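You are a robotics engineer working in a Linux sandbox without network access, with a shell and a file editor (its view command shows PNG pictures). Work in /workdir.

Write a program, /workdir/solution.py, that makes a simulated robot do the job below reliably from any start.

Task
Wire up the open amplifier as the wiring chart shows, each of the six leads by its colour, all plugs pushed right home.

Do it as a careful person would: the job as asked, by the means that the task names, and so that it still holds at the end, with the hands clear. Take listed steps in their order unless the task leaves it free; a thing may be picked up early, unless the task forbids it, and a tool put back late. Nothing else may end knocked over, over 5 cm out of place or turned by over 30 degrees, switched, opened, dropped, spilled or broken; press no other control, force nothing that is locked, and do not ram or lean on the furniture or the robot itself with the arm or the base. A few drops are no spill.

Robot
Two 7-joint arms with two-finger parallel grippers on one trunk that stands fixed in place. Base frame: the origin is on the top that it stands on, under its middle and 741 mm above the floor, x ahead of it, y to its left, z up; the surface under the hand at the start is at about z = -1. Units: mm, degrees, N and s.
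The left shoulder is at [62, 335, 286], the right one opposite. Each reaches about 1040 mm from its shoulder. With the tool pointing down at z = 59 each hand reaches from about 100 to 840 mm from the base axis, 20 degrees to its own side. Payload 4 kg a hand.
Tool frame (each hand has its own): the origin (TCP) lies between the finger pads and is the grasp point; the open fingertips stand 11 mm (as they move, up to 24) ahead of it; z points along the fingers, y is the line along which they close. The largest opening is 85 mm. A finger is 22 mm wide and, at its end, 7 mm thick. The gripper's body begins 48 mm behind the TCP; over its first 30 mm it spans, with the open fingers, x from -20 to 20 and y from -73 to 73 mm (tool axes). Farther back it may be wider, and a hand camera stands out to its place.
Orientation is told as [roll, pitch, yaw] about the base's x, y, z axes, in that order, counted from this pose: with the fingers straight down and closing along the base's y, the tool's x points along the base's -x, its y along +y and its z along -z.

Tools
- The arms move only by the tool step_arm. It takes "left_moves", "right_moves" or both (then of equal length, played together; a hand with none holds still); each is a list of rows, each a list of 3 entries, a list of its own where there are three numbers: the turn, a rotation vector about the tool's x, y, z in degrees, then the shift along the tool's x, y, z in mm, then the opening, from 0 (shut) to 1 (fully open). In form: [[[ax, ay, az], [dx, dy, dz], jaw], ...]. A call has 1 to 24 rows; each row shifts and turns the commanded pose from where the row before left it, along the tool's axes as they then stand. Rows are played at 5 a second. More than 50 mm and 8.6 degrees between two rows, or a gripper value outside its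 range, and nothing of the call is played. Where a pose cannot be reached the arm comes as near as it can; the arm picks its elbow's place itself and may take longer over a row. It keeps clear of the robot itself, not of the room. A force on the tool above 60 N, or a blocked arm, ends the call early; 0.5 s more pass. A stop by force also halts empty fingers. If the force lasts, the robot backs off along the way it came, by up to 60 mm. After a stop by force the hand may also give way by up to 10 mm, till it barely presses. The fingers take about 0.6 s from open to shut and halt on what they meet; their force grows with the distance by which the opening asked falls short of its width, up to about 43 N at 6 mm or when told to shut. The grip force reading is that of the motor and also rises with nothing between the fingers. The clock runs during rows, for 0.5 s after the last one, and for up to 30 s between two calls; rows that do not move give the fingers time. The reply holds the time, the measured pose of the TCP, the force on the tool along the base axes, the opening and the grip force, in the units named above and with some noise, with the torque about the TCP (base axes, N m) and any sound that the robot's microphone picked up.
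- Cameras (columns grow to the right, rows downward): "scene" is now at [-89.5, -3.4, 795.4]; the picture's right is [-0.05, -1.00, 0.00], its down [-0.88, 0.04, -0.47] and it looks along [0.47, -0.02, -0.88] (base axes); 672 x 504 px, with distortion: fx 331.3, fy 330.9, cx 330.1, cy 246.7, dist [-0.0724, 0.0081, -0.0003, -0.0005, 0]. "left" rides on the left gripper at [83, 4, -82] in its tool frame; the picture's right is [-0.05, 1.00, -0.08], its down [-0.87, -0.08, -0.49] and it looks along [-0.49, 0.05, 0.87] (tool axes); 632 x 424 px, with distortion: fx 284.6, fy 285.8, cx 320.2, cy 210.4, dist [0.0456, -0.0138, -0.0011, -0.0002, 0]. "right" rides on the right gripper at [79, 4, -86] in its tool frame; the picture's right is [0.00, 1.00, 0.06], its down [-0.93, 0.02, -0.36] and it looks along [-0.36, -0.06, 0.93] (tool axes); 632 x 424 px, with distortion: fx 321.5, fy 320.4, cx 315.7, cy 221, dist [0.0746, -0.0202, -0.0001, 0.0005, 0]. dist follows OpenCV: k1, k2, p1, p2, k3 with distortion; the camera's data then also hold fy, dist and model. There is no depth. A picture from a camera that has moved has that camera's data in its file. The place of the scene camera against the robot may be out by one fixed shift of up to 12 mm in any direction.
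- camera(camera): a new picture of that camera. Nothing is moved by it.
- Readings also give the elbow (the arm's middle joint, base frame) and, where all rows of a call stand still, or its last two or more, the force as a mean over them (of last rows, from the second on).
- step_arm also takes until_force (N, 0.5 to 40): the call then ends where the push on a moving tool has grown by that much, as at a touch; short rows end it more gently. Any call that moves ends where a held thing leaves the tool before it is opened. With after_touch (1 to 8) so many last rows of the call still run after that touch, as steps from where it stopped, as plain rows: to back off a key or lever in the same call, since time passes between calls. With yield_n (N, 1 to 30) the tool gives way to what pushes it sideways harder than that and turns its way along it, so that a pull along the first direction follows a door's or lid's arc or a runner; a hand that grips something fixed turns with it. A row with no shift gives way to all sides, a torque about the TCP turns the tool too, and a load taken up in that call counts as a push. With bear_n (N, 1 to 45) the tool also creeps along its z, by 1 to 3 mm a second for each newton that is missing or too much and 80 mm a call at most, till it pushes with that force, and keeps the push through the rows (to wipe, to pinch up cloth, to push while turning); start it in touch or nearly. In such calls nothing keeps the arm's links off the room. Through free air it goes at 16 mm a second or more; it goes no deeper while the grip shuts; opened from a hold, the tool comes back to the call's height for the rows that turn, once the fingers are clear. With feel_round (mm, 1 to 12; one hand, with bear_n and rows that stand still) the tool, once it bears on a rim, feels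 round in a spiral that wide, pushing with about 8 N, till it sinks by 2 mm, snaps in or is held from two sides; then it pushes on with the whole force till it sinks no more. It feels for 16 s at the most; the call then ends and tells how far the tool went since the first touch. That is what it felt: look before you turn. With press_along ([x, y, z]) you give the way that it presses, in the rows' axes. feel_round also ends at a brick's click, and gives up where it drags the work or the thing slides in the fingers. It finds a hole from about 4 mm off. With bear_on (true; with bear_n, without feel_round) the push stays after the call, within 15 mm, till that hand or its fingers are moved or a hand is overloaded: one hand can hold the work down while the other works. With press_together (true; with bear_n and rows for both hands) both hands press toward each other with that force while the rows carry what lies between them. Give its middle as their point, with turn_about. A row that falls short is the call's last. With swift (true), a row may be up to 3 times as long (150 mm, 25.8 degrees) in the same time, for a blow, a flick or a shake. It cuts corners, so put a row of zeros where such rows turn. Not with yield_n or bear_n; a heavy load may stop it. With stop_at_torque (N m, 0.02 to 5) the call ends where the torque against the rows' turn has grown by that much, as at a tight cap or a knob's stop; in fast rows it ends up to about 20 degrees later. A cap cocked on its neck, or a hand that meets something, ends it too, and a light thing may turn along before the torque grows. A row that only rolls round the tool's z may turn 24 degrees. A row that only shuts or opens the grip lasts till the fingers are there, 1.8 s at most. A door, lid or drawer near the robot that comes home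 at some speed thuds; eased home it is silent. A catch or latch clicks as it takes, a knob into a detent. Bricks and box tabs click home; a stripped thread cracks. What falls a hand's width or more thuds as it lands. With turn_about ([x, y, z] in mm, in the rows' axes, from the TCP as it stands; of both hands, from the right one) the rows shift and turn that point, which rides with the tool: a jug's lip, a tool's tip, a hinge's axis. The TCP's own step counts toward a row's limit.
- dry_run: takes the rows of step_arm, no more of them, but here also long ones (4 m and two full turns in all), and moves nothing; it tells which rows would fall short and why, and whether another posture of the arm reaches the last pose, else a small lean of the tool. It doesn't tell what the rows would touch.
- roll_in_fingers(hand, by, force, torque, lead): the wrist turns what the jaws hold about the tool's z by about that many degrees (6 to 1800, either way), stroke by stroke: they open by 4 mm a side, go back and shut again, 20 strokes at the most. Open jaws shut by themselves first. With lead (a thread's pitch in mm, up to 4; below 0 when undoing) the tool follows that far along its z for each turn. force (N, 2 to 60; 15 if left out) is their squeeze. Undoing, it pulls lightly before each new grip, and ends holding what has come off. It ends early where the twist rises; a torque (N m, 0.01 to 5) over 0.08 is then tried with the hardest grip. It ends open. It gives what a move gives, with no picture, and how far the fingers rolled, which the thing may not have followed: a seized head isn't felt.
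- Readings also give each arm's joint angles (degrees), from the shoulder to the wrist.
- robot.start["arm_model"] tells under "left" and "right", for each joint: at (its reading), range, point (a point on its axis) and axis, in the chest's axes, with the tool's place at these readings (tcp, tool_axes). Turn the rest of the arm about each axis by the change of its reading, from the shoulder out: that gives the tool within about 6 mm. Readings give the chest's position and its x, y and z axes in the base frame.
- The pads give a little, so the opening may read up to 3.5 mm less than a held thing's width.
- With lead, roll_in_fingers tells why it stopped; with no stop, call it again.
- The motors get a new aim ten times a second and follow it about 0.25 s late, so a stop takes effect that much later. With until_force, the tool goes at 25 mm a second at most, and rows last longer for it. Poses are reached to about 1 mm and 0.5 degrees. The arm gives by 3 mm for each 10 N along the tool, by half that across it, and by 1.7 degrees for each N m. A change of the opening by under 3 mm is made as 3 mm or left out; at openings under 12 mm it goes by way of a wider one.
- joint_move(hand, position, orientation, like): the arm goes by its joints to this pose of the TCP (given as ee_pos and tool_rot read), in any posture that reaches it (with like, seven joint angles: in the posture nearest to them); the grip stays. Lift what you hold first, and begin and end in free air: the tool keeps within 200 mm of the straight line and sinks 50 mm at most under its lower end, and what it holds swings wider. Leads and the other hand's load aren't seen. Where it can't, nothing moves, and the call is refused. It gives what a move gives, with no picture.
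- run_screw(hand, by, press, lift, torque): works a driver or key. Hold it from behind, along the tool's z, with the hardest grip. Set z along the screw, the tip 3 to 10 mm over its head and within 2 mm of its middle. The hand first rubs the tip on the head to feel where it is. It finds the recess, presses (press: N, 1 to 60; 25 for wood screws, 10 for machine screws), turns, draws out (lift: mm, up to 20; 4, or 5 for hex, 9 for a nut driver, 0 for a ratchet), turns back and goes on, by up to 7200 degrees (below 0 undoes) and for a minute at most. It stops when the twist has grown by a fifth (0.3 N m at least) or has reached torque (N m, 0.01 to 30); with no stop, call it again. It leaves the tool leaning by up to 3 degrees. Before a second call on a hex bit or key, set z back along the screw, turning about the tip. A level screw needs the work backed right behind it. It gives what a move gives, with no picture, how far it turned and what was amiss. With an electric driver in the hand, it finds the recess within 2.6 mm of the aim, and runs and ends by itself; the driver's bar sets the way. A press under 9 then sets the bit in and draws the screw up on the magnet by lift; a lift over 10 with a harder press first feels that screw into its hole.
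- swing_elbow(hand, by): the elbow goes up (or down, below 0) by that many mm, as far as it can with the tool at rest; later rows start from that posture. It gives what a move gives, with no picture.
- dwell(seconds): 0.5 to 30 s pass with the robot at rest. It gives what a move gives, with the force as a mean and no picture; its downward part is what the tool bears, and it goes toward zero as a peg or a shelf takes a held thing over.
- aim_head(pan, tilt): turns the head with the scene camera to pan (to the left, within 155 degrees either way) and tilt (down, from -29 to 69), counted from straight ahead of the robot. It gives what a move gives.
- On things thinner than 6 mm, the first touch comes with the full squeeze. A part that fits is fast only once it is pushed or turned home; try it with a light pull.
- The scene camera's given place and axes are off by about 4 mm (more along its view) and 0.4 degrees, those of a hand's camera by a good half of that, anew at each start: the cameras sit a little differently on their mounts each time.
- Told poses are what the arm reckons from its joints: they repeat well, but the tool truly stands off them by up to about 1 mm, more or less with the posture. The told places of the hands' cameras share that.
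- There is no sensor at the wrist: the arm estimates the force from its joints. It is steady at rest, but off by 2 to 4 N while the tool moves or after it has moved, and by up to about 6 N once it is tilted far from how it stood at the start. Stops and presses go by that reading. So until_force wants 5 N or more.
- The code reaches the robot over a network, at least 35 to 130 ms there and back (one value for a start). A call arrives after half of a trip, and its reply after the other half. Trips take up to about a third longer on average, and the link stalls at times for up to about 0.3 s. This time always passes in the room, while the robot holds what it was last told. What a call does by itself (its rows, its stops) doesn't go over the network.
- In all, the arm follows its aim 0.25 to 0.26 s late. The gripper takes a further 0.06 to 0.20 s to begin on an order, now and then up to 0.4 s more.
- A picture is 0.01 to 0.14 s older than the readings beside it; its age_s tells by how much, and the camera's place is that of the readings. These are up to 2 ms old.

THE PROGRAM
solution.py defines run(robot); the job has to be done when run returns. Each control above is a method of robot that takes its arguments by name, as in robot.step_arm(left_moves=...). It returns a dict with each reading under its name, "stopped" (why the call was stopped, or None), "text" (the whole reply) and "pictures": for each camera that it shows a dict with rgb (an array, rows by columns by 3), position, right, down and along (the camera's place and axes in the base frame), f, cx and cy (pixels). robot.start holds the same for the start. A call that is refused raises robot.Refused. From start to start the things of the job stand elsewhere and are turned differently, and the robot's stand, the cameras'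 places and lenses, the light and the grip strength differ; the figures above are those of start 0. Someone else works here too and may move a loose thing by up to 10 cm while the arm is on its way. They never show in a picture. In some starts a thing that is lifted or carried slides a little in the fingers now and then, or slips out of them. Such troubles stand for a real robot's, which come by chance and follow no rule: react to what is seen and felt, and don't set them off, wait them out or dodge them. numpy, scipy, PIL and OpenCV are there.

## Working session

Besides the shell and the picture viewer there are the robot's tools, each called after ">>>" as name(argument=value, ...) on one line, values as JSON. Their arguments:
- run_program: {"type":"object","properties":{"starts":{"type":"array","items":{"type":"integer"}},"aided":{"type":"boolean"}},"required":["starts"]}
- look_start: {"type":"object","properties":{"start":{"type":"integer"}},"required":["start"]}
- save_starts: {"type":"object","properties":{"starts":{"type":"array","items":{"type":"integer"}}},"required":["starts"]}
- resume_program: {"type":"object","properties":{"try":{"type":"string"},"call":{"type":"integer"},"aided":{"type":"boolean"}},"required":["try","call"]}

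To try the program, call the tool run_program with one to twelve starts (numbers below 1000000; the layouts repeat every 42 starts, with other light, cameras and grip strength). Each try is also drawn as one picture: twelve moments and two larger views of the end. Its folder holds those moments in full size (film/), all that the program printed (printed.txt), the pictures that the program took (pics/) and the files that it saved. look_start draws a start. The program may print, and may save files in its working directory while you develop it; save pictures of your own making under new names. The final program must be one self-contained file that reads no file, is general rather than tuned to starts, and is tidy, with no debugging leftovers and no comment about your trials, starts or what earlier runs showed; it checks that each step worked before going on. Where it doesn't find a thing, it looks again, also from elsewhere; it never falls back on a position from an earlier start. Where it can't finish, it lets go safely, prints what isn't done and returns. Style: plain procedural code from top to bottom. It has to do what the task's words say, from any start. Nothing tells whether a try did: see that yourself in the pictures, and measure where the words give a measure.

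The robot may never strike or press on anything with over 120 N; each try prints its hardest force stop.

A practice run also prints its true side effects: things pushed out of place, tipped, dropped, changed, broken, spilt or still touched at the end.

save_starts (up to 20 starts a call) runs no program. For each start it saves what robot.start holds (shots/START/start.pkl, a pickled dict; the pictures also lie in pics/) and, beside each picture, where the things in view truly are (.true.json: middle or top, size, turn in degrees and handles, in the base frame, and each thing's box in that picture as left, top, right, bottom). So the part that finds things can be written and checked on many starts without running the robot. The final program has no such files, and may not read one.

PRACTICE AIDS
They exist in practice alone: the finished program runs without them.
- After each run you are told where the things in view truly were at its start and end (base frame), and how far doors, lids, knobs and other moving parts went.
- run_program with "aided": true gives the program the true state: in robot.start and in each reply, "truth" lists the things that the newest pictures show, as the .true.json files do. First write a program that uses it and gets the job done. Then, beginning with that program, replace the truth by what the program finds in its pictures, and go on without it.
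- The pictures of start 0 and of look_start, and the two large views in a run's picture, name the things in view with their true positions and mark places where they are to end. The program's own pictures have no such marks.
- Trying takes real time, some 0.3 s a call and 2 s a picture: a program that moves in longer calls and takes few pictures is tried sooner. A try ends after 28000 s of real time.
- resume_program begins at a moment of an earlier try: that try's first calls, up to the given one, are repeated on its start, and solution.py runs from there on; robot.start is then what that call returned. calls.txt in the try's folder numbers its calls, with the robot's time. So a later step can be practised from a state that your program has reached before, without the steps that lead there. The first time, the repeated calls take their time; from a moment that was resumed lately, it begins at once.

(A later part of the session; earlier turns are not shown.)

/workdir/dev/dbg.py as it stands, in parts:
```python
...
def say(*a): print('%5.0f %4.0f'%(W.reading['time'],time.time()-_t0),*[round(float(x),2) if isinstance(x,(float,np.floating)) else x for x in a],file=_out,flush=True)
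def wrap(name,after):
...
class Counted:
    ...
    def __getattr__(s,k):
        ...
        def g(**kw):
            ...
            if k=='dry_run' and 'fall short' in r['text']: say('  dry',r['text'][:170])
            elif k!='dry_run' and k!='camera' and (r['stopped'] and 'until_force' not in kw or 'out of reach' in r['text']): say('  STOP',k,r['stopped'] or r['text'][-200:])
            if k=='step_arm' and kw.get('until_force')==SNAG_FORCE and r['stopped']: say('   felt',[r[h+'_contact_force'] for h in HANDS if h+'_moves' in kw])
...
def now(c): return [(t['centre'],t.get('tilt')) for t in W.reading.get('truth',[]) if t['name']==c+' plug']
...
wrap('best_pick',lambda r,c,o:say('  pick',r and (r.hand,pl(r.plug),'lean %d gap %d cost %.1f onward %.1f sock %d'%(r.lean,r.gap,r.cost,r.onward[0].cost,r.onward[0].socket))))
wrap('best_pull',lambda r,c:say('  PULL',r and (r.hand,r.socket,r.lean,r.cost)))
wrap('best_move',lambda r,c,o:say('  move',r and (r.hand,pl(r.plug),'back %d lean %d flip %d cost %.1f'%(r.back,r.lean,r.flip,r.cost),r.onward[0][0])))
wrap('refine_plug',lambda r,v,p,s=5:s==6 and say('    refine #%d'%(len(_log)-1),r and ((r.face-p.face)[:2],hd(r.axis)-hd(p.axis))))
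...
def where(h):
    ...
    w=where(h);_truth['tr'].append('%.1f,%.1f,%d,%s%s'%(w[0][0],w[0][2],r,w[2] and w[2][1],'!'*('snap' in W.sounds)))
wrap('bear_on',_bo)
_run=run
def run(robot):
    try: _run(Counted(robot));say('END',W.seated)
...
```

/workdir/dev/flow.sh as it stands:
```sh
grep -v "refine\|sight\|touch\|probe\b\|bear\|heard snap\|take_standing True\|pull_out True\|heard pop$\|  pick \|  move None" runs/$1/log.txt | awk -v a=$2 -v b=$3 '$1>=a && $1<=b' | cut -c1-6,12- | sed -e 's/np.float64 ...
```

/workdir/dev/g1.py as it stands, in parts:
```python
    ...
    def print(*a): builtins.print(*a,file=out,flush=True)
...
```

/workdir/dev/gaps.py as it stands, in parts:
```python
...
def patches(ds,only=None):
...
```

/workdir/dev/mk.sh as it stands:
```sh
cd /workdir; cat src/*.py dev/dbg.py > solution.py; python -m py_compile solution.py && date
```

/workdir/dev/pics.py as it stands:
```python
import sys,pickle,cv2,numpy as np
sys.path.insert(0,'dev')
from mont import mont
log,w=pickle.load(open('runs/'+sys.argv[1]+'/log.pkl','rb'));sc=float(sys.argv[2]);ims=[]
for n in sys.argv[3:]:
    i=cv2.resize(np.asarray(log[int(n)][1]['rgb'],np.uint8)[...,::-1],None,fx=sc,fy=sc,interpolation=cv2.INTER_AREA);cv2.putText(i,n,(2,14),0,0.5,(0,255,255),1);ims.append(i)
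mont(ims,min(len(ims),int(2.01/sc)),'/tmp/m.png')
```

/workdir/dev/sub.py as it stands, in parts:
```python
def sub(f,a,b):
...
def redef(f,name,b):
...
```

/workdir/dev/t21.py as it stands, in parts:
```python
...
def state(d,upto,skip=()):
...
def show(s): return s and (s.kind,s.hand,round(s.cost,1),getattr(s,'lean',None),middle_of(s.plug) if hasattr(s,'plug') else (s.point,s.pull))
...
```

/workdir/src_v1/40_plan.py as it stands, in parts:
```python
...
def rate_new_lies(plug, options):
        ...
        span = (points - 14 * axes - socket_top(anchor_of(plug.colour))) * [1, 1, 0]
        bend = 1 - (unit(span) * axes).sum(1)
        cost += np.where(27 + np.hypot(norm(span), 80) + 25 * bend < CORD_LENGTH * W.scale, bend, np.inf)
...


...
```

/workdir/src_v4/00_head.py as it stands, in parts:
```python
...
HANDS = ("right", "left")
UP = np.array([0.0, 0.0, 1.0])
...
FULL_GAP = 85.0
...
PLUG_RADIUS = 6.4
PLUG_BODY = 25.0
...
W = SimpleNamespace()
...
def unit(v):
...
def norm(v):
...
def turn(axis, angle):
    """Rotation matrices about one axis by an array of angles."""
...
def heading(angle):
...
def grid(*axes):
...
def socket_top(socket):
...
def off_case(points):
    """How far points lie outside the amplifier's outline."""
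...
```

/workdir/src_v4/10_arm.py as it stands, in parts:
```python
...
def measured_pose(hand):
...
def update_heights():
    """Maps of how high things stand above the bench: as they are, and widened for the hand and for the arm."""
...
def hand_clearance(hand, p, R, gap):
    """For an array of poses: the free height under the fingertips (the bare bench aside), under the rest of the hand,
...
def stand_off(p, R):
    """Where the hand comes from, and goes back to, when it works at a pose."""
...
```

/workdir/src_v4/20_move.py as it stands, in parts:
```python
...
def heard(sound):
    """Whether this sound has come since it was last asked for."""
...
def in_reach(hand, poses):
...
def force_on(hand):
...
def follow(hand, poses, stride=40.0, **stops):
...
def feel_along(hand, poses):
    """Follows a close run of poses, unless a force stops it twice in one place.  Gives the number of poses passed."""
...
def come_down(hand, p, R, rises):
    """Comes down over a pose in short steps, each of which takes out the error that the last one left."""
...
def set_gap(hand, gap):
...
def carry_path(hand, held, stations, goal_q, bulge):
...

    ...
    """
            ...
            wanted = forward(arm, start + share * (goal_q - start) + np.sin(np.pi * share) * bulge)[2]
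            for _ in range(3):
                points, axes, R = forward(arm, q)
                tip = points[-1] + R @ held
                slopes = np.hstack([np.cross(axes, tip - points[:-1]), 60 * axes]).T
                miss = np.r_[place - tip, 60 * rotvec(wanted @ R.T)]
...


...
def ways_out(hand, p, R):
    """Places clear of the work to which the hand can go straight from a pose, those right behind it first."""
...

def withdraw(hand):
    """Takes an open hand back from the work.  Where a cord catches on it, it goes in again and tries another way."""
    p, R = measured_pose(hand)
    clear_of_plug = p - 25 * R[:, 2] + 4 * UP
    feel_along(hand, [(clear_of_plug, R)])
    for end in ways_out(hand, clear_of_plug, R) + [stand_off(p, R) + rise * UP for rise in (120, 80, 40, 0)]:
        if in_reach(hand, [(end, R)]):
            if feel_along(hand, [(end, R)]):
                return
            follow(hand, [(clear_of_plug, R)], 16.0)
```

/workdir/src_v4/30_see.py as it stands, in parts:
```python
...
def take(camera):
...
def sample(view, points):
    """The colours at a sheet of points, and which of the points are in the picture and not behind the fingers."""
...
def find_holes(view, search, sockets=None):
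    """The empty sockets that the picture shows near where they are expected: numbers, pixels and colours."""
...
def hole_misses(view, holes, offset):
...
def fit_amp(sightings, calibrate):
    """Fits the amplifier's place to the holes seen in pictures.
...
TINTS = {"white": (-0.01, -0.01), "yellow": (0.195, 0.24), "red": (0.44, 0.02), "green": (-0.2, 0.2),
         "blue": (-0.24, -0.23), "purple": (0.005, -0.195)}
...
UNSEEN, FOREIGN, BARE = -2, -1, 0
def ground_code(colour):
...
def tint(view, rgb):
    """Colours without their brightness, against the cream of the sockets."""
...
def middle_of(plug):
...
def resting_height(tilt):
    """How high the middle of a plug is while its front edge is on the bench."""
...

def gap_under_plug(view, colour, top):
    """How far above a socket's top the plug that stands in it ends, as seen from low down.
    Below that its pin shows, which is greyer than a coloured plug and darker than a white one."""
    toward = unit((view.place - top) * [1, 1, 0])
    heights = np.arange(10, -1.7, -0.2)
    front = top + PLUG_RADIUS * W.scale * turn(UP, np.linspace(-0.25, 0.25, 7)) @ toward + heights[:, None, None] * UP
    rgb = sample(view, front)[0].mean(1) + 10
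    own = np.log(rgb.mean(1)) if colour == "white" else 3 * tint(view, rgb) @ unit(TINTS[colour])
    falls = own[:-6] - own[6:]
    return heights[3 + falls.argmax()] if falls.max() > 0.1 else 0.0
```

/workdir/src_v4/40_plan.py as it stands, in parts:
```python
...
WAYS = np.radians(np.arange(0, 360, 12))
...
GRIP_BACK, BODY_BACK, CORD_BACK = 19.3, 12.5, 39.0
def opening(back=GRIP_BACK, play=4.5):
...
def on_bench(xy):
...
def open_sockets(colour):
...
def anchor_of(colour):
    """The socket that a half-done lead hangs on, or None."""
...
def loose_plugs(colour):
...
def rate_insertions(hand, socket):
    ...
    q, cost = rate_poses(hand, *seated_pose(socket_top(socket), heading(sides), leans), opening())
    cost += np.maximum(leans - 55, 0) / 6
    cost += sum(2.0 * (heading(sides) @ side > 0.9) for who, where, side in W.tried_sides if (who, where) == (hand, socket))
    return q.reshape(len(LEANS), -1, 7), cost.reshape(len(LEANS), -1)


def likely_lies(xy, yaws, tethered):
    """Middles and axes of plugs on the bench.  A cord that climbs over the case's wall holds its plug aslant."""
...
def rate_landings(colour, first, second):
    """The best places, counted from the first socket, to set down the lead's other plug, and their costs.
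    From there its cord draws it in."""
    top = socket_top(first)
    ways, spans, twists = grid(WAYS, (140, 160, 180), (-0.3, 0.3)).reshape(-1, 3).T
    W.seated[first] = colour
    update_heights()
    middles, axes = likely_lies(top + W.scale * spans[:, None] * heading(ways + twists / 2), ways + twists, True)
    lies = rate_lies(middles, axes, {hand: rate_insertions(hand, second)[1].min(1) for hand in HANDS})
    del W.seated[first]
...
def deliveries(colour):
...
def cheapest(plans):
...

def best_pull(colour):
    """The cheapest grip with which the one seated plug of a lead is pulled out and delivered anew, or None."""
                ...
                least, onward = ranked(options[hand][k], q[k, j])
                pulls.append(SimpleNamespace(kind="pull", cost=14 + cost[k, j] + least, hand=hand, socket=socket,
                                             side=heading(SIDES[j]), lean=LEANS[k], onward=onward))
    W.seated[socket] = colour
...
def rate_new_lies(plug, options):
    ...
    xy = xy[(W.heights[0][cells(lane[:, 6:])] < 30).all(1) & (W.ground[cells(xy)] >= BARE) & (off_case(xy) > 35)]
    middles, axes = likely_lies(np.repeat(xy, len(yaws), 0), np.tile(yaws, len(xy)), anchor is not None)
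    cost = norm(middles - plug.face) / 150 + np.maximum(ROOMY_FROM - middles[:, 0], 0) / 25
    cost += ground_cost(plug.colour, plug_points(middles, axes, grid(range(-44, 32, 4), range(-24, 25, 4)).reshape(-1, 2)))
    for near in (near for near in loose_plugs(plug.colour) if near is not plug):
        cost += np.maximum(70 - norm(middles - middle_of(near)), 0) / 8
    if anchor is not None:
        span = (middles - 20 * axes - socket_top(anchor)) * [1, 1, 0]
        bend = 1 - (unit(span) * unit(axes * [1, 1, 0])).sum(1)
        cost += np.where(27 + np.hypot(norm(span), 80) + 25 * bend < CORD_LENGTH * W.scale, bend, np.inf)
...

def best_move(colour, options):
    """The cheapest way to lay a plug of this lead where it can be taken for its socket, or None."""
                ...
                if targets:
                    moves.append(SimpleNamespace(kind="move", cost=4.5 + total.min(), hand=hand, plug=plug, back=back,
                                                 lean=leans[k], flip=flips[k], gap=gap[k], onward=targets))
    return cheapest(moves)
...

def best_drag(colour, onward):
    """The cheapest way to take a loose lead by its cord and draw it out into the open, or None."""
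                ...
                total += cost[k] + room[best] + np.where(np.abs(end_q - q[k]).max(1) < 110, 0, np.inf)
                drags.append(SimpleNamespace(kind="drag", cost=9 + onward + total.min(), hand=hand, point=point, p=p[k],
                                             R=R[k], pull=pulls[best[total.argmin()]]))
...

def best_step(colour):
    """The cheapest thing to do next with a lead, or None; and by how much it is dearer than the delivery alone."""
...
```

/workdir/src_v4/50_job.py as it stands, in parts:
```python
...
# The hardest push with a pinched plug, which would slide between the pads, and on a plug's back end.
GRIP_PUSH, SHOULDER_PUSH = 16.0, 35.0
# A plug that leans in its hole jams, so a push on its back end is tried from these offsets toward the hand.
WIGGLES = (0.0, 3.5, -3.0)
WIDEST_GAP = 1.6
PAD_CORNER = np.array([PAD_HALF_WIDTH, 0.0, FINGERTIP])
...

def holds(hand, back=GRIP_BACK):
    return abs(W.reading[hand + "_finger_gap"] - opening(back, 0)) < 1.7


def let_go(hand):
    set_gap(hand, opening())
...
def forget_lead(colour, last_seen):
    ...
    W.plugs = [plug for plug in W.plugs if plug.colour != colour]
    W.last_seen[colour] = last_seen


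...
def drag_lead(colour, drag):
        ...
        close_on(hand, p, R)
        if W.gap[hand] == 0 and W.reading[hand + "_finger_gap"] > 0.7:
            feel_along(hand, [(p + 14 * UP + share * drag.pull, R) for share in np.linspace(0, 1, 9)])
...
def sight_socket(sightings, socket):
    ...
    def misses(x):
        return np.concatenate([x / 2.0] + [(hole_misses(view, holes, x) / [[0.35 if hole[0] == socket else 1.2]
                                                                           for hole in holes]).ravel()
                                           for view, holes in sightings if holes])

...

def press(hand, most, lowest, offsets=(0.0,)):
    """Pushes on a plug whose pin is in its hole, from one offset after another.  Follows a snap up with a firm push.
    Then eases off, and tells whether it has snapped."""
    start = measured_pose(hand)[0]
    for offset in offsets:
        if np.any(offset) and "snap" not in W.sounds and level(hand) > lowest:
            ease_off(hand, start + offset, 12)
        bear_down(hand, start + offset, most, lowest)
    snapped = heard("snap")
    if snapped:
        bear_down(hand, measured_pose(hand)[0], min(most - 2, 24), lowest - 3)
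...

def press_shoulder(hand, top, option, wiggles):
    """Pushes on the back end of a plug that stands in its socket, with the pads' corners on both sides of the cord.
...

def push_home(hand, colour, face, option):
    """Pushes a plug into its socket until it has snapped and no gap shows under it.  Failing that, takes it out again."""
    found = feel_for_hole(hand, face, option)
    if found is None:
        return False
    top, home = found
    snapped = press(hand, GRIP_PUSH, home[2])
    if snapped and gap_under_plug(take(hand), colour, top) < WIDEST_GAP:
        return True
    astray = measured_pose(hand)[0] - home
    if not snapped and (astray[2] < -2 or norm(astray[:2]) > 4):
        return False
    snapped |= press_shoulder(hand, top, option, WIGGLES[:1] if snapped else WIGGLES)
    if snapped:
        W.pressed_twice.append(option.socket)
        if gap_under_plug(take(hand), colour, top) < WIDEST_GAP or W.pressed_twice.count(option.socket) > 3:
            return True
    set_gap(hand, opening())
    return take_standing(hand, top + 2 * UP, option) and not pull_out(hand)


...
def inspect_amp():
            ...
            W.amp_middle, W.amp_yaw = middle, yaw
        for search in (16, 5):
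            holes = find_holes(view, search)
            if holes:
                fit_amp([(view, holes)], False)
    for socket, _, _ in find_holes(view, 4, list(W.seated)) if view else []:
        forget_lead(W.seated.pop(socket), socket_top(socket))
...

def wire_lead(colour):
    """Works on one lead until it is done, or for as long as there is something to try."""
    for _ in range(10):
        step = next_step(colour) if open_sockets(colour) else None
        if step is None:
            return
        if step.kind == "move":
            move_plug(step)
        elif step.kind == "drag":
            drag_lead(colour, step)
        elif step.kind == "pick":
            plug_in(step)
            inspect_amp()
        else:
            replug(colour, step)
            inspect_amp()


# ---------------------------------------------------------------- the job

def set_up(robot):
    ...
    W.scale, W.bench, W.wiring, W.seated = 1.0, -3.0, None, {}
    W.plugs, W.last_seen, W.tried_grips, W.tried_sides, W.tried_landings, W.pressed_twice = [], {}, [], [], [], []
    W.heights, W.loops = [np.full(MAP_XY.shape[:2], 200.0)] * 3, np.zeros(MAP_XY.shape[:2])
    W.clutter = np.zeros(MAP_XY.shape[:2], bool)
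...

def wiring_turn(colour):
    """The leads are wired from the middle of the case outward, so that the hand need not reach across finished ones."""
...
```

```bash
cd /workdir && cat > dev/t28.py <<'E'
import sys,re,numpy as np
for d in sys.argv[1:]:
    out=[];g=None
    for l in open(d+'/log.txt'):
        m=re.search(r'take_up \[.*back 19.3 gap \S+ (\S+)',l)
        if m: g=m[1]
        m=re.search(r'bear (\d+)\S* (\w+) .*\| (.*)',l)
        if m:
            tr=[x.split(',') for x in m[3].split()];k=next((i for i,x in enumerate(tr) if '!' in x[3]),None)
            if k: out.append('%d%s'%(max(int(x[2]) for x in tr[max(k-2,0):k+1]),'s' if int(m[1])>28 else ''))
            elif k is None and int(m[1])<=28 and max(int(x[2]) for x in tr)<int(m[1]): out.append('(slid %d)'%max(int(x[2]) for x in tr))
    print(d[-2:],'grip',g,' '.join(out))
E
python dev/t28.py runs/026*; python dev/brief.py runs/021*
```

```text
54 grip 39.8 23s 19s 19s 22s 12s 12 11 11 20s 14s 17s 22s
55 grip 30.8 8 13 24s 24s 15 12 15 16 9 16s 23s 14s 15
56 grip 26.9 13 16s 15 12 12s 17s 15 18s 12s 14 9 15s
57 grip 44.0 8 12 11 9 14 21s 11s 22s 19s 15 18s 12 20s 9
58 grip 29.4 26s 11 8 10 13 8 21s 24s 20s 12 26s 32s
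59 grip 27.4 8 20s 35s 12 12 10 10 16s 9 10 18s 18s
60 grip 34.4 38s 19s 11 19s 11 9 10 18s 9 10 13 11 18s
61 grip 34.3 18s 11 12 9 11 15 13s 12 15s 13s 15s 26s 17s 23s
89 grip 43.2 11 15s 15s 12 12 11 19s 13s 13s 10 15 15
90 grip 37.6 16 14s 16 15 15s 19s 10 11 22s 29s 29s 12 21s 14 18s 8 13
92 grip 41.2 13 12 36s 18s 20s 36s 15 36s 11s 16s 36s 16 38s
95 grip 31.7 13 32s 15s 22s 10 13 18s 13 23s 13 24s 14
42: |Y108 True 7X True thud True tx True True 7X True 7X True 7 True True 8 |R626 True |G639 True 3X True True 3 True True 2p0X thud INSP-87,57 False 2 True True True tx |B1198 True 5 True 10X True 10 |W1438 True tx True tx True True 0 True 1sX True 1p3 |P1779 True 11 True True 6 |R1974 True |G1999 True 3 True True True 2p3X True tx True tx True tx True tx TF True tx |R2359 True |G2371 True tx True tx True tx True tx True True True tx INSP-41,9 True tx True slip END2670
43: |Y114 True True True 7 True 8 |R335 True 4s True 9 |G495 True 2 True 3 |B631 True 5 True 10 |W781 True 1 True 0p2 |P932 True 11 True 6 END1070
44: |Y103 True 7 True 7 True 8sp3X True 8 |R382 True True 4 True 9p0X INSP-7,-45 True True True True True True tx |G790 True 2 True 3 |B928 True 10X True 10p0X True 10X True 10 True True True True True |W1382 True True 1 True 0 |P1604 True 11 True 6 |R1738 True True True tx True True True 9 |B1964 True True 5sX True True True True 5p0X True slip 5sp3 END2361
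45: |Y113 True True 7p3 True True True 8 |R368 True 4 True 9 |G482 True 3 True 3 True 2 |B682 True 5 True 10 |W814 True True tx True thud True 1 True True 0 thud INSP{1}49,-1 False False 0p0X True 1 |P1310 True 11 True noroute True True 6 |W1537 True 0 END1589
46: |Y93 True True 7 True True 8 |R308 True True 4 True tx True True 9 |G578 True 3 True 2 |B694 True 5 True 10 |W837 True 1 True 0 |P965 True 11p2 True 6X True 6 END1173
47: |Y111 True True 7 True 8X True 8sX True 8X True 8X True 7 True 7 True 7X |R772 True True True 4X True True 4 True 9X True 9 |G1203 True 3 True 2 |B1327 True 5 True 10 |W1462 True True 1 True 0sX True True 0sX True 0X True True True |P2059 True True 6 True 11X True 11p3 |Y2349 True 7sX True 7p0X False |W2534 True True True 0s |Y2693 False END2696
48: |Y92 True True tx True tx True tx True tx True tx True tx True tx True tx |R493 True True 4 True True True True 9X True tx True 4 True 9p0X INSP9,-26 |G928 True 2 True 2s True tx True 3 |B1176 True 10 True True 5 |W1368 True tx True True 1p8X True 1p0X True True 1 True True True 0 |P1909 True 11p3X True True 11 True 11 True 6p3 |Y2233 True tx True 7p3 True 8 |R2421 True 4p0X INSP-4,43 True 4p0X INSP5,-16 True 4 True True True True True True True True True True True True True True True 4 END3222
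49: |Y108 True True tx True True 7 True True 8 |R412 True True True 4X True True True True 4 True 9 |G942 True 3 True True 2 |B1130 True 5 True 10s True 5 |W1335 True True True 1 True noroute True 0X True True 0s |P1773 True 11 True 6 END1909
50: |Y91 True 8 True 8 True 8 True 8 False 8 True 8 True 8 False 8 False slip |R634 True 4 True True 9 |G803 True 2 True 3 |B959 True 5 True 10sX True 10 |W1213 True 1 True 0 |P1334 True 6 True 6 True True True 11p2 |Y1656 True True True END1717
51: |Y95 True True 7 True 8X True 8 |R333 True True 4 True 4 True True 4 True 9 |G641 True True 2 True 3 |B819 True 10 True True 5 |W983 True True 1s True 0s |P1177 True 11sX thud True 11X True True 11p0X True 6 True 11p2 END1560
52: |Y89 True True 8 True 7 |R287 True 4 True 9 |G421 True 2sp3X True 2sX True 2 True True True True 3sX True 3 |B998 True 5 True 10 |W1162 True 0 True 1p3 |P1319 True 6 True 11 END1476
53: |Y100 True 7 True 8X True 8 |R307 True 4 True 9 |G440 True 2 True 3sp3 |B593 True 5X INSP-92,-55 True True TF tx True 5p3 False False False False thud False |W1215 True 0p0X True True 1p0X True 1p0X True True 0p0X True 1p0X True 0p0X True |P1835 True 11p0X True 6p0X True 11p0X True 6p0X True 6p0X True True 6p0X True 11p0X True 11p0X |B2426 False 10p0X True True 10p0X thud INSP7,-1 thud False |W2640 True 0p0X True 0p0X True 0p0X True 0p0X True 0p0X True 0p0X True True 0p0X True |P3294 True 11p0X True 11p0X thud True TF tx True noroute True thud 11p0X True tx True TF tx TF False TF |B3922 False TF |W3960 False TF |P3960 False TF END3960
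```

```bash
cd /workdir && python - <<'E'
import re,glob
for d in sorted(glob.glob('runs/025*')):
    for l in open(d+'/log.txt'):
        m=re.search(r'take_up \[.*back 19.3 gap \S+ (\S+)',l)
        if m: g=m[1]
        m=re.search(r'bear (\d+)\S* (\w+) .*\| (.*)',l)
        if m and int(m[1])<30:
            o=[]
            for x in [x.split(',') for x in m[3].split()]:
                if int(x[2])>11: o.append('%s:%s/%s'%(x[2],x[1],x[3]))
                if '!' in x[3] or int(x[2])>=int(m[1]): break
            if 'None' not in o[-1] and len(o)>3: print(d[-2:],g,m[1],m[2],' '.join(o))
E
```

```text
Traceback (most recent call last):
  File "<stdin>", line 12, in <module>
IndexError: list index out of range
```

```bash
cd /workdir && python - <<'E'
import re,glob
for d in sorted(glob.glob('runs/025*')):
    for l in open(d+'/log.txt'):
        m=re.search(r'take_up \[.*back 19.3 gap \S+ (\S+)',l)
        if m: g=m[1]
        m=re.search(r'bear (\d+)\S* (\w+) .*\| (.*)',l)
        if m and int(m[1])<30:
            o=[]
            for x in [x.split(',') for x in m[3].split()]:
                if int(x[2])>11: o.append('%s:%s/%s'%(x[2],x[1],x[3]))
                if '!' in x[3] or int(x[2])>=int(m[1]): break
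            if len(o)>2 and 'None' not in o[-1]: print(d[-2:],g,m[1],m[2],' '.join(o))
E
```

```text
84 34.9 15 True 12:4.0/1 13:3.5/1 14:3.3/1 16:3.2/1
84 34.3 15 False 13:3.7/0 14:3.6/1 16:3.3/2
84 34.7 15 True 12:3.3/1 14:2.5/1 12:0.8/2 12:-0.8/2!
84 34.7 15 False 12:3.5/1 14:3.0/1 15:3.2/1
92 40.7 15 False 12:7.8/0 13:7.9/0 14:7.9/0 16:7.9/1
92 41.0 15 False 13:7.0/0 14:7.0/0 16:7.0/0
92 40.9 15 False 12:6.7/0 13:6.7/0 14:6.6/1 15:6.6/1
92 41.2 15 False 12:3.7/4 12:3.6/3 13:3.4/3 14:3.4/3 15:3.3/3
```

```bash
cd /workdir && sh dev/flow.sh 026_start57 1280 2200 170 | grep -v "take_up \[\|GAP\|^right\|^chest\|^head\| move ("; grep -h "STOP" runs/026*/log.txt | grep -v "left the tool" | cut -c1-170 | head -20
```

```text
 1290 REFUSED joint_move it found no way there; nothing moved
 1300 REFUSED joint_move it found no way there; nothing moved
 1320 REFUSED joint_move it found no way there; nothing moved
 1320 dry right hand would fall short: row 6,7,8,9,10,11 (row 6: the arm would meet the robot's body; short by 8 mm and 2 degrees; another posture of the arm reaches the 
 1320 travel failed right [ 164.9 12.1 -1.2 119.5 13.6 68.2 -152.6] [ 144.7 52.3 25.5 134 19.3 39 -161.3]
 1320 go_to failed right [ 115 -155 54.4]
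 1323 find blue pick #91 ['[ 224 -195 11] h-92 t32 s1.79'] [([224,-195,12],57),([301,-56,56],2)]
 1344 REFUSED joint_move it found no way there; nothing moved
 1347 REFUSED joint_move it found no way there; nothing moved
 1347 dry right hand would fall short: row 2,3,4,5,6,7,8,9,10,11 (row 2: joint 3,6 at its end (1 is at the shoulder); short by 26 mm and 4 degrees; another posture of
 1347 travel failed right [ 77.8 16.7 -166.4 72.7 -101.1 -117.4 153.7] [-12 -8 0 76 0 106 120]
 1347 go_to failed left [ 224.7 -178.8 103.6]
 1347 take_up FAILED tip 489.58 ([301,-56,56],2) call 606
 1375 find blue pick #94 ['[ 224 -195 11] h-92 t33 s1.80'] [([224,-195,12],57),([301,-56,56],2)]
 1394 route sock 5 side -149 way False [ 86 61 -23 85 54 92 17] 4.3 rank 0/2
 1423 PUSH 5 True left probes 1 shoulder 0 lean 35 tip 12.89 call 649
 1446 find white move #101 ['[298 240 5] h-62 t0 s1.80','[217 256 5] h-60 t0 s1.80'] [([219,253,5],90),([301,237,5],90)]
 1506 find white pick #105 ['[353 277 5] h-88 t0 s1.80','[271 297 5] h-97 t0 s1.75'] [([270,293,5],90),([353,274,5],90)]
 1536 route sock 1 side -10 way (96,246) [ 41 42 0 108 -20 62 -17] 10.5 rank 0/27
 1599 PUSH 1 True left probes 1 shoulder 1 lean 55 tip 1.21 call 735
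 1627 find white pick #112 ['[167 237 9] h79 t19 s1.80'] [([196,77,54],1),([167,239,8],69)]
 1630 REFUSED joint_move it found no way there; nothing moved
 1630 dry left hand would fall short: row 1,2,3,4,5,6,7,8,9,10,11 (row 1: the arm would meet the robot's body; short by 24 mm and 7 degrees; another posture of the ar
 1630 travel failed left [ 133.1 50.2 18.4 128.3 8.9 58.4 -145 ] [ -35 -8 0 76 0 106 -120]
 1630 go_to failed right [162.6 211.1 98 ]
 1630 take_up FAILED tip 489.94 ([196,77,54],1) call 753
 1632 REFUSED joint_move it found no way there; nothing moved
 1638 REFUSED joint_move it found no way there; nothing moved
 1650 REFUSED joint_move it found no way there; nothing moved
 1650 dry left hand would fall short: row 2,3,4,5,6,7,8,9,10,11 (row 2: the arm would meet the robot's body; short by 43 mm and 6 degrees; another posture of the arm r
 1650 travel failed left [ 99.5 13.9 -52.1 62.9 12.4 22.1 -164.4] [ 79 10.1 0 103.9 12.6 68.3 -103.9]
 1650 go_to failed left [188.9 -2.9 269.1]
 1650 REFUSED joint_move it found no way there; nothing moved
 1650 dry left hand would fall short: row 10,11 (row 10: the arm would meet the robot's body; short by 19 mm and 4 degrees; no clear posture reaches the last pose from he
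 1650 travel failed left [ 99.5 13.9 -52.1 62.9 12.4 22.1 -164.4] [ 76.7 15.3 0 97.1 11.1 73.3 -120.4]
 1650 go_to failed left [201.2 -20.1 269.1]
 1682 find white pick #115 ['[167 237 9] h79 t19 s1.80'] [([196,77,54],1),([167,239,8],69)]
 1710 route None
 1727 find white pick #119 ['[168 237 9] h80 t19 s1.76'] [([196,77,54],1),([168,239,8],69)]
 1750 route sock 0 side 170 way False [ 81 50 -26 93 57 71 34] 0.9 rank 0/6
 1758 STOP step_arm degrees)
 1760 SNAG ['plug_in','deliver'] 25 28 [-1.9 0.7 1 ] [170.2 172.7 153.8] None call 817
 1790 find white move #123 ['[174 232 5] h113 t0 s1.75'] [([197,76,54],0),([172,235,5],90)]
 1827 find white move #126 ['[216 238 5] h94 t0 s1.80'] [([197,76,54],0),([216,240,5],90)]
 1862 find white pick #129 ['[213 241 5] h97 t0 s1.77'] [([197,76,54],0),([213,243,5],90)]
 1885 route sock 0 side 50 way False [ -4 49 0 133 -47 54 2] 3.4 rank 0/4
 1915 PUSH 0 True left probes 1 shoulder 0 lean 35 tip 1.84 call 908
 1948 find purple pick #136 ['[ 362 -254 5] h56 t0 s1.80','[ 442 -212 5] h97 t0 s1.80'] []
 1964 route sock 11 side -50 way (-120,246) [ 3 51 -0 111 -45 66 -15] 7.2 rank 0/7
 2040 PUSH 11 True right probes 2 shoulder 1 lean 35 tip 1.51 call 971
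 2068 find purple move #144 ['[ 216 -209 5] h-53 t0 s1.80'] []
 2113 heard thud
 2126 find purple move #147 ['[ 251 -243 5] h-70 t0 s1.80'] []
 2167 find purple pick #150 ['[ 297 -230 5] h-49 t0 s1.80'] []
 2183 route sock 6 side -160 way False [ 88 61 -23 85 60 90 22] 3.6 rank 0/2
 1758 2003   STOP step_arm  degrees)
  212  248   STOP step_arm stopped in row 1 (right hand): the force on the tool passed its limit at 60 N (the readings are from after the stop); the commanded pose is now
 1871 2271   STOP step_arm degrees)
 1879 2272   STOP step_arm degrees)
```

```bash
cd /workdir && for r in "60 196 240" "57 2060 2126"; do set -- $r; awk -v a=$2 -v b=$3 '$1>=a && $1<=b' runs/026_start$1/log.txt | grep -v "^right\|^chest\|^head"| sed -e 's/\.0\b//g; s/  */ /g' | cut -c1-420; echo; done; awk '$2>2085 && $2<2120' runs/026_start57/calls.txt | tr '\n' ';'; python dev/pics.py 026_start57 0.66 144 145 146
```

```text
 198 220 bear 16 False [-1.5 -0.2 4. ] 4.9 ([401, 106, 48], 2) | -0.2,7.1,4,0 -0.7,6.5,7,0 -0.7,6.4,8,0 -0.8,5.3,10,0 -0.7,5.2,11,0 -0.8,4.4,14,1 -1.4,4,16,2 -1.5,4,2,2
 206 234 touch 14 [-11.2 0.4 25.1] 6.2 ([402, 106, 48], 6)
 212 248 STOP step_arm stopped in row 1 (right hand): the force on the tool passed its limit at 60 N (the readings are from after the stop); the commanded pose is now the measured one
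 212 248 heard snap
 220 263 bear 35 True [-8.6 0.4 20.8] 3 ([400, 106, 43], 2) | -11.7,25,6,7 -12,25,9,7 -12.6,24.9,13,8 -13.2,24.7,16,10 -13.2,24.7,18,10 -12.9,24.3,21,9 -12.1,23.9,25,7 -11.3,24,30,6 -7.8,20.4,38,0! -7.9,20.5,4,0 -7.9,20.4,8,0 -8,20.5,11,0 -8.1,20.5,15,1 -8.3,20.6,18,1 -8.5,20.7,21,1 -8.7,20.8,24,2 -8.6,20.8,6,2 -8.6,20.8,0,2
 220 264 GAP #21 0.2 ([400, 106, 43], 2) 10.24
 220 264 PUSH 7 True right probes 1 shoulder 1 lean 45 tip 3.5 err (array([ 0., -0., 8.]), 1, 2) call 109

 2068 2384 pick ('left', '[ 216. -209. 5.] h-53 t0 s1.80', 'lean 35 gap 22 cost 10.3 onward 3.6 sock 6')
 2068 2385 move ('left', '[ 216. -209. 5.] h-53 t0 s1.80', 'back 12 lean 0 flip 1 cost 9.1', array([ 248.4, -269.2, 23.1]))
 2068 2385 find purple move #144 ['[ 216. -209. 5.] h-53 t0 s1.80'] []
 2095 2399 refine #145 (array([0.1, 0.7]), -1)
 2101 2403 take_up [12.9 -0. 18.8] back 12.5 gap 13.2 43.3 tip z 1.77 None call 998
 2113 2431 heard thud
 2126 2438 pick ('right', '[ 251. -243. 5.] h-70 t0 s1.80', 'lean 35 gap 22 cost 9.8 onward 4 sock 6')
 2126 2438 move ('left', '[ 251. -243. 5.] h-70 t0 s1.80', 'back 12 lean 0 flip 1 cost 9.2', array([ 305.7, -280.5, 23.1]))
 2126 2438 find purple move #147 ['[ 251. -243. 5.] h-70 t0 s1.80'] []

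976 2085.5 s joint_move;977 2088.2 s joint_move;978 2091.1 s joint_move;979 2093.8 s joint_move;980 2094.9 s joint_move;981 2095.0 s camera;982 2096.3 s step_arm;983 2097.1 s step_arm;984 2099.1 s step_arm;985 2099.9 s step_arm;986 2101.2 s step_arm;987 2101.3 s dry_run;988 2108.3 s step_arm;989 2110.1 s step_arm;990 2111.2 s step_arm;991 2113.0 s step_arm;992 2113.2 s dry_run;993 2116.2 s step_arm;994 2118.4 s joint_move;995 2119.6 s step_arm;996 2119.7 s camera;
```

View /tmp/m.png

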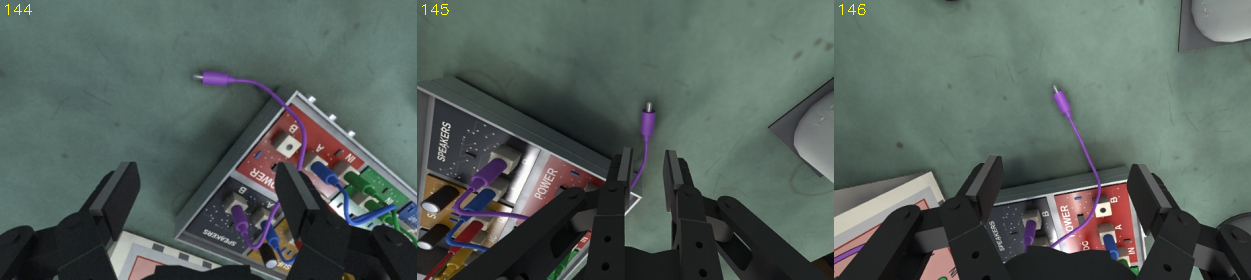

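```bash
cd /workdir && cat > /tmp/e.py <<'E'
exec(open('dev/sub.py').read())
P,J,M,S='src/40_plan.py','src/50_job.py','src/20_move.py','src/30_see.py'
# flat lies
redef(P,'likely_lies','')
sub(P,'''    ways, spans, twists = grid(WAYS, (140, 160, 180), (-0.3, 0.3)).reshape(-1, 3).T
    W.seated[first] = colour
    update_heights()
    middles, axes = likely_lies(top + W.scale * spans[:, None] * heading(ways + twists / 2), ways + twists, True)
''','''    ways, spans, twists, aslant = grid(WAYS, (140, 160, 180), (-0.4, 0.4), (0, 1)).reshape(-1, 4).T
    middles = top + W.scale * spans[:, None] * heading(ways + twists / 2)
    tilt = aslant * np.clip((105 - off_case(middles)) / 130, 0, 0.5)
    middles[:, 2] = resting_height(tilt)
    axes = np.cos(tilt)[:, None] * heading(ways + twists) - np.sin(tilt)[:, None] * UP
    W.seated[first] = colour
    update_heights()
''')
sub(P,'''    From there its cord draws it in."""''','''    From there its cord draws it in, and may hold it aslant where it climbs over the case's wall."""''')
sub(P,'''    middles, axes = likely_lies(np.repeat(xy, len(yaws), 0), np.tile(yaws, len(xy)), anchor is not None)
    cost = norm(middles - plug.face) / 150 + ''','''    middles, axes = on_bench(np.repeat(xy, len(yaws), 0)), heading(np.tile(yaws, len(xy)))
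    cost = norm(middles - plug.face) / 250 + ''')
sub(P,'''        cost += np.maximum(70 - norm(middles - middle_of(near)), 0) / 8
''','''        span = middles - middle_of(near)
        cost += np.maximum(150 - norm(span), 0) / 20 + 0.5 * (1 - (unit(span) * axes).sum(1))
''')
sub(P,"bend = 1 - (unit(span) * unit(axes * [1, 1, 0])).sum(1)","bend = 1 - (unit(span) * axes).sum(1)")
sub(P,'''    cost += np.maximum(leans - 55, 0) / 6
''','''    cost += np.maximum(leans - 55, 0) / 6 + np.maximum(45 - leans, 0) / 12
    for away in socket_top(list(W.seated)) - socket_top(socket):
        hides_the_hole = (norm(away) < 70) & (norm(away - norm(away) * heading(sides)) < 13)
        cost += 3 * hides_the_hole
''')
sub(P,'def best_pull(colour):','def best_pull(colour, surcharge):')
sub(P,'cost=14 + cost[k, j] + least, hand=hand, socket=socket,\n                                             side','cost=surcharge + cost[k, j] + least, hand=hand,\n                                             socket=socket, side')
sub(P,'def best_move(colour, options):','def best_move(colour, options, surcharge):')
sub(P,'cost=4.5 + total.min(), hand=hand, plug=plug, back=back,\n                                                 lean','cost=surcharge + total.min(), hand=hand, plug=plug,\n                                                 back=back, lean')
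sub(P,'def best_drag(colour, onward):','def best_drag(colour, surcharge):')
sub(P,'cost=9 + onward + total.min()','cost=surcharge + total.min()')
redef(P,'best_step','''
def least_cost(options):
    return min((option.cost for hand in HANDS for by_lean in options[hand] for option in by_lean), default=40.0)


def best_step(colour):
    """The cheapest thing to do next with a lead, or None; and by how much it is dearer than the delivery alone.
    The longer a lead has been worked on in vain, the sooner it is laid out anew."""
    options, vain = deliveries(colour), W.vain_steps[colour]
    least, step = least_cost(options), best_pick(colour, options)
    for_moving, for_laying_out = 6 + 1.5 * vain.count("move"), 10 - 1.5 * len(vain)
    if step is None or step.cost > least + for_moving + 1:
        step = cheapest([step, best_move(colour, options, for_moving)])
    if step is None or step.cost > least + for_laying_out + 4:
        step = cheapest([step, best_drag(colour, least + for_laying_out) if anchor_of(colour) is None
                         else best_pull(colour, for_laying_out + 5)])
    return step, step.cost - least if step else np.inf


def wiring_order():
    """The order of the leads in which the finished ones stand least in the way, chosen from the last one back."""
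    def effort(colour, finished):
        W.seated = {socket: done for done in finished for socket in W.wiring[done]}
        W.ground = np.where(np.isin(ground, [ground_code(done) for done in finished]), BARE, ground)
        update_heights()
        return least_cost(deliveries(colour)) ** 2

    ground, colours = W.ground, []
    if_first = {colour: effort(colour, []) for colour in W.wiring}
    while if_first:
        colours.insert(0, min(if_first, key=lambda colour: effort(colour, set(if_first) - {colour}) - if_first[colour]))
        del if_first[colours[0]]
    W.seated, W.ground = {}, ground
    update_heights()
    return colours
''')
# job
redef(J,'wiring_turn','')
sub(J,'''    for _ in range(3):
        for colour in sorted(W.wiring, key=wiring_turn):
            wire_lead(colour)
''','''    for colour in 3 * wiring_order():
        wire_lead(colour)
''')
redef(J,'wire_lead','''
def wire_lead(colour):
    """Works on one lead until it is done, or for as long as there is something to try."""
    for _ in range(14):
        step = next_step(colour) if open_sockets(colour) else None
        if step is None:
            return
        W.vain_steps[colour].append(step.kind)
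        if step.kind == "move":
            move_plug(step)
        elif step.kind == "drag":
            drag_lead(colour, step)
        elif step.kind == "pick":
            plug_in(step)
            inspect_amp()
        else:
            replug(colour, step)
            inspect_amp()
''')
sub(J,'''    W.last_seen[colour] = last_seen
''','''    W.last_seen[colour], W.vain_steps[colour] = last_seen, []
''')
sub(J,"W.tried_landings, W.pressed_twice = [], {}, [], [], [], []\n","W.tried_landings, W.doubted = [], {}, [], [], [], []\n    W.vain_steps = {colour: [] for colour in TINTS}\n")
redef(J,'holds','''
def holds(hand, back=GRIP_BACK):
    gap = W.reading[hand + "_finger_gap"]
    return W.gap[hand] == 0 and (0.7 < gap < 9 if back == CORD_BACK else abs(gap - opening(play=0)) < 1.7)
''')
sub(J,'if W.gap[hand] == 0 and W.reading[hand + "_finger_gap"] > 0.7:','if holds(hand, CORD_BACK):')
sub(J,'GRIP_PUSH, SHOULDER_PUSH = 16.0, 35.0','GRIP_PUSH, SHOULDER_PUSH = 21.0, 32.0')
sub(J,'WIDEST_GAP = 1.6','WIDEST_GAP = 2.4')
redef(J,'press','''
def press(hand, most, lowest, offsets=(0.0,)):
    """Pushes on a plug whose pin is in its hole, from one offset after another, until it snaps.  Tells whether it has."""
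    start = measured_pose(hand)[0]
    for offset in offsets:
        if np.any(offset) and "snap" not in W.sounds and level(hand) > lowest:
            ease_off(hand, start + offset, 12)
        bear_down(hand, start + offset, most, lowest)
    return heard("snap")
''')
redef(J,'press_shoulder','''
def press_shoulder(hand, top, option, snapped):
    """Pushes a plug that stands in its socket right home by its back end, with the pads' corners on both sides of the
    cord.  That gives more force than the grip does.  Tells whether it has snapped by now."""
    home = top + PLUG_BODY * W.scale * UP - option.R @ PAD_CORNER + (min(option.lean, 55) - 46) / 10 * option.side
    set_gap(hand, opening())
    if come_down(hand, home, option.R, (17, 13, 10)):
        W.idle_force = force_on(hand)
        set_gap(hand, 5.5)
        if touch_down(hand, 14) > home[2] - 3:
            snapped = snapped or press(hand, SHOULDER_PUSH, home[2] - 3.5, np.outer(WIGGLES, option.side))
        if snapped:
            bear_down(hand, measured_pose(hand)[0], SHOULDER_PUSH - 2, home[2] - 7)
        ease_off(hand, measured_pose(hand)[0])
    return snapped
''')
redef(J,'push_home','''
def push_home(hand, colour, face, option):
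    """Pushes a plug into its socket until it has snapped and no gap shows under it.  Failing that, takes it out again."""
    found = feel_for_hole(hand, face, option)
    if found is None:
        return False
    top, home = found
    snapped = press(hand, GRIP_PUSH, home[2])
    ease_off(hand, measured_pose(hand)[0])
    astray = measured_pose(hand)[0] - home
    snapped |= heard("snap")
    if not snapped and (astray[2] < -3 or norm(astray[:2]) > 4):
        return False
    if press_shoulder(hand, top, option, snapped):
        if gap_under_plug(take(hand), colour, top) < WIDEST_GAP or W.doubted.count(option.socket) > 1:
            return True
        W.doubted.append(option.socket)
    set_gap(hand, opening())
    return take_standing(hand, top + 2 * UP, option) and not pull_out(hand)
''')
sub(J,"np.concatenate([x / 2.0] + [(hole_misses(view, holes, x) / [[0.35 if hole[0] == socket else 1.2]\n                                                                           for hole in holes]).ravel()\n                                           for view, holes in sightings if holes])",
"np.concatenate([x / (2.0, 2.0, 1.3)] + [\n            (hole_misses(view, holes, x) / [[0.35 if hole[0] == socket else 1.2] for hole in holes]).ravel()\n            for view, holes in sightings if holes])")
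sub(J,'''        for search in (16, 5):
            holes = find_holes(view, search)
            if holes:
                fit_amp([(view, holes)], False)
''','''    for search in (16, 5) if view else ():
        holes = find_holes(view, search)
        if holes and np.median(norm(hole_misses(view, holes, 0))) > 2:
            fit_amp([(view, holes)], False)
''')
redef(M,'withdraw','''
def withdraw(hand):
    """Takes an open hand back from the work.  Where a cord catches on it, it goes in again, works the fingers to shed
    the cord and tries another way."""
    p, R = measured_pose(hand)
    clear_of_plug = p - 25 * R[:, 2] + 4 * UP
    feel_along(hand, [(clear_of_plug, R)])
    for end in ways_out(hand, clear_of_plug, R) + [stand_off(p, R) + rise * UP for rise in (120, 80, 40, 0)]:
        if in_reach(hand, [(end, R)]):
            if feel_along(hand, [(end, R)]):
                return
            slack = 0.7 * clear_of_plug + 0.3 * measured_pose(hand)[0]
            follow(hand, [(slack, R)], 16.0)
            set_gap(hand, 8.0)
            set_gap(hand, max(gap for gap in (opening(), 45, 65, FULL_GAP)
                              if gap == opening() or np.min(hand_clearance(hand, slack[None], R[None], gap)[:2]) > 0))
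''')
redef(S,'gap_under_plug','''
def gap_under_plug(view, colour, top):
    """How far above a socket's top the plug that stands in it ends, as seen from low down.
    Below that its pin shows, which is greyer than a coloured plug and darker than a white one."""
    toward = unit((view.place - top) * [1, 1, 0])
    heights = np.arange(7.6, -0.7, -0.2)
    front = top + PLUG_RADIUS * W.scale * turn(UP, np.linspace(-0.25, 0.25, 7)) @ toward + heights[:, None, None] * UP
    rgb = sample(view, front)[0].mean(1) + 10
    hue = norm(tint(view, rgb))
    own = np.log(rgb.mean(1)) + 10 * np.maximum(hue - 0.05, 0) if colour == "white" else 3 * np.minimum(hue, 0.15)
    falls = np.minimum(own[:-6], np.median(own[:6])) - own[6:]
    return heights[3 + falls.argmax()] if falls.max() > 0.12 else 0.0
''')
D='dev/dbg.py'
sub(D,"wrap('best_pull',lambda r,c:","wrap('wiring_order',lambda r:say('order',r))\nwrap('close_on',lambda r,h,p,R:holds(h) or say('    closed',W.gap[h],W.reading[h+'_finger_gap'],measured_pose(h)[0]-p))\nwrap('best_pull',lambda r,c,s:")
sub(D,"wrap('best_move',lambda r,c,o:","wrap('best_move',lambda r,c,o,s:")
sub(D,"r['stopped'] or r['text'][-200:])","r['stopped'] or 'out of reach')")
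sub(D,"wrap('bear_on',_bo)","wrap('bear_on',_bo)\ndef _ps(r,h,t,o,s): say('    finish',s,r,'|',' '.join(_truth['tr']));_truth['tr']=[];_truth['sh']=int(not s)\nwrap('press_shoulder',_ps)")
E
python /tmp/e.py && cat > /tmp/g.py <<'E'
import sys;sys.argv=sys.argv[:1]
exec(open('dev/gaps.py').read())
r=[(d[-2:],i,c[0],round(float(gap_under_plug(v,c,top)),1)) for d,i,v,top,c in patches(sorted(glob.glob('runs/026*')))]
print([x for x in r if x[3]>1.1])
print([(d[-2:],i,c[0],round(float(gap_under_plug(v,c,top)),1)) for d,i,v,top,c in patches(sorted(glob.glob('runs/025*')))])
E
python /tmp/g.py
```

```text
[('61', 165, 'p', 1.4), ('92', 108, 'p', 1.6)]
[('84', 18, 'y', -0.0), ('84', 25, 'y', -0.0), ('84', 34, 'r', 5.2), ('84', 35, 'r', 0.6), ('84', 43, 'r', -0.0), ('84', 50, 'g', 4.6), ('84', 51, 'g', -0.0), ('84', 58, 'g', -0.0), ('84', 65, 'b', -0.0), ('84', 72, 'b', -0.0), ('84', 80, 'w', 0.0), ('84', 81, 'w', 0.0), ('84', 89, 'w', 0.0), ('84', 97, 'p', -0.0), ('84', 105, 'p', 5.2), ('84', 106, 'p', 2.2), ('84', 114, 'p', 4.0), ('84', 115, 'p', 0.4), ('92', 18, 'y', -0.0), ('92', 25, 'y', -0.0), ('92', 32, 'r', 5.0), ('92', 33, 'r', 0.2), ('92', 49, 'r', 5.0), ('92', 50, 'r', 6.6), ('92', 58, 'r', 1.8), ('92', 59, 'r', 3.4), ('92', 66, 'r', 4.4), ('92', 67, 'r', 5.4), ('92', 75, 'r', 4.2), ('92', 76, 'r', 0.0)]
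```

```bash
cd /workdir && sed -i 's/WIDEST_GAP = 2.4/WIDEST_GAP = 2.8/' src/50_job.py && cat > /tmp/t.py <<'E'
exec(open('dev/t21.py').read().split("if __name__")[0])
for d in ('runs/026_start90','runs/026_start58'):
    V=state(d,[4,5,6,10,11,12]);W.vain_steps={c:[] for c in TINTS}
    for c in ('yellow','red'):
        t=time.time();s,e=best_step(c);print(c,show(s),e,s and s.kind=='move' and s.onward[0][0],[middle_of(p) for p in loose_plugs(c)],round(time.time()-t))
t=time.time();print(wiring_order(),W.ground.dtype,time.time()-t)
W.seated={7:'yellow'};update_heights();print(best_pull('yellow',10).cost)
E
python /tmp/t.py; sh dev/mk.sh
```

```text
yellow ('move', 'left', np.float64(15.4), np.float64(-25.0), array([200.  , 216.  ,  -3.28])) 9.125818050133343 [383.02 308.25  17.51] [array([126.  , 228.  ,  -3.28]), array([200.  , 216.  ,  -3.28])] 5
red ('pick', 'left', np.float64(10.9), np.float64(35.0), array([ 102.  , -126.  ,   -3.28])) 7.346778447285367 False [array([ 126.  , -106.  ,   -3.28]), array([ 102.  , -126.  ,   -3.28])] 7
yellow ('move', 'left', np.float64(13.2), np.float64(-25.0), array([248.  , 220.  ,   3.86])) 7.607453165255948 [461.28 262.69  24.2 ] [array([152.  , 202.  ,   3.86]), array([248.  , 220.  ,   3.86])] 5
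red ('move', 'right', np.float64(16.7), np.float64(-45.0), array([ 196.  , -232.  ,    3.86])) 13.582003334485192 [ 355.68 -258.05   22.65] [array([ 210.  , -212.  ,    3.86]), array([ 196.  , -232.  ,    3.86])] 7
['yellow', 'red', 'green', 'blue', 'purple', 'white'] int8 77.50992512702942
15.813483458515435
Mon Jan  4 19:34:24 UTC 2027
```

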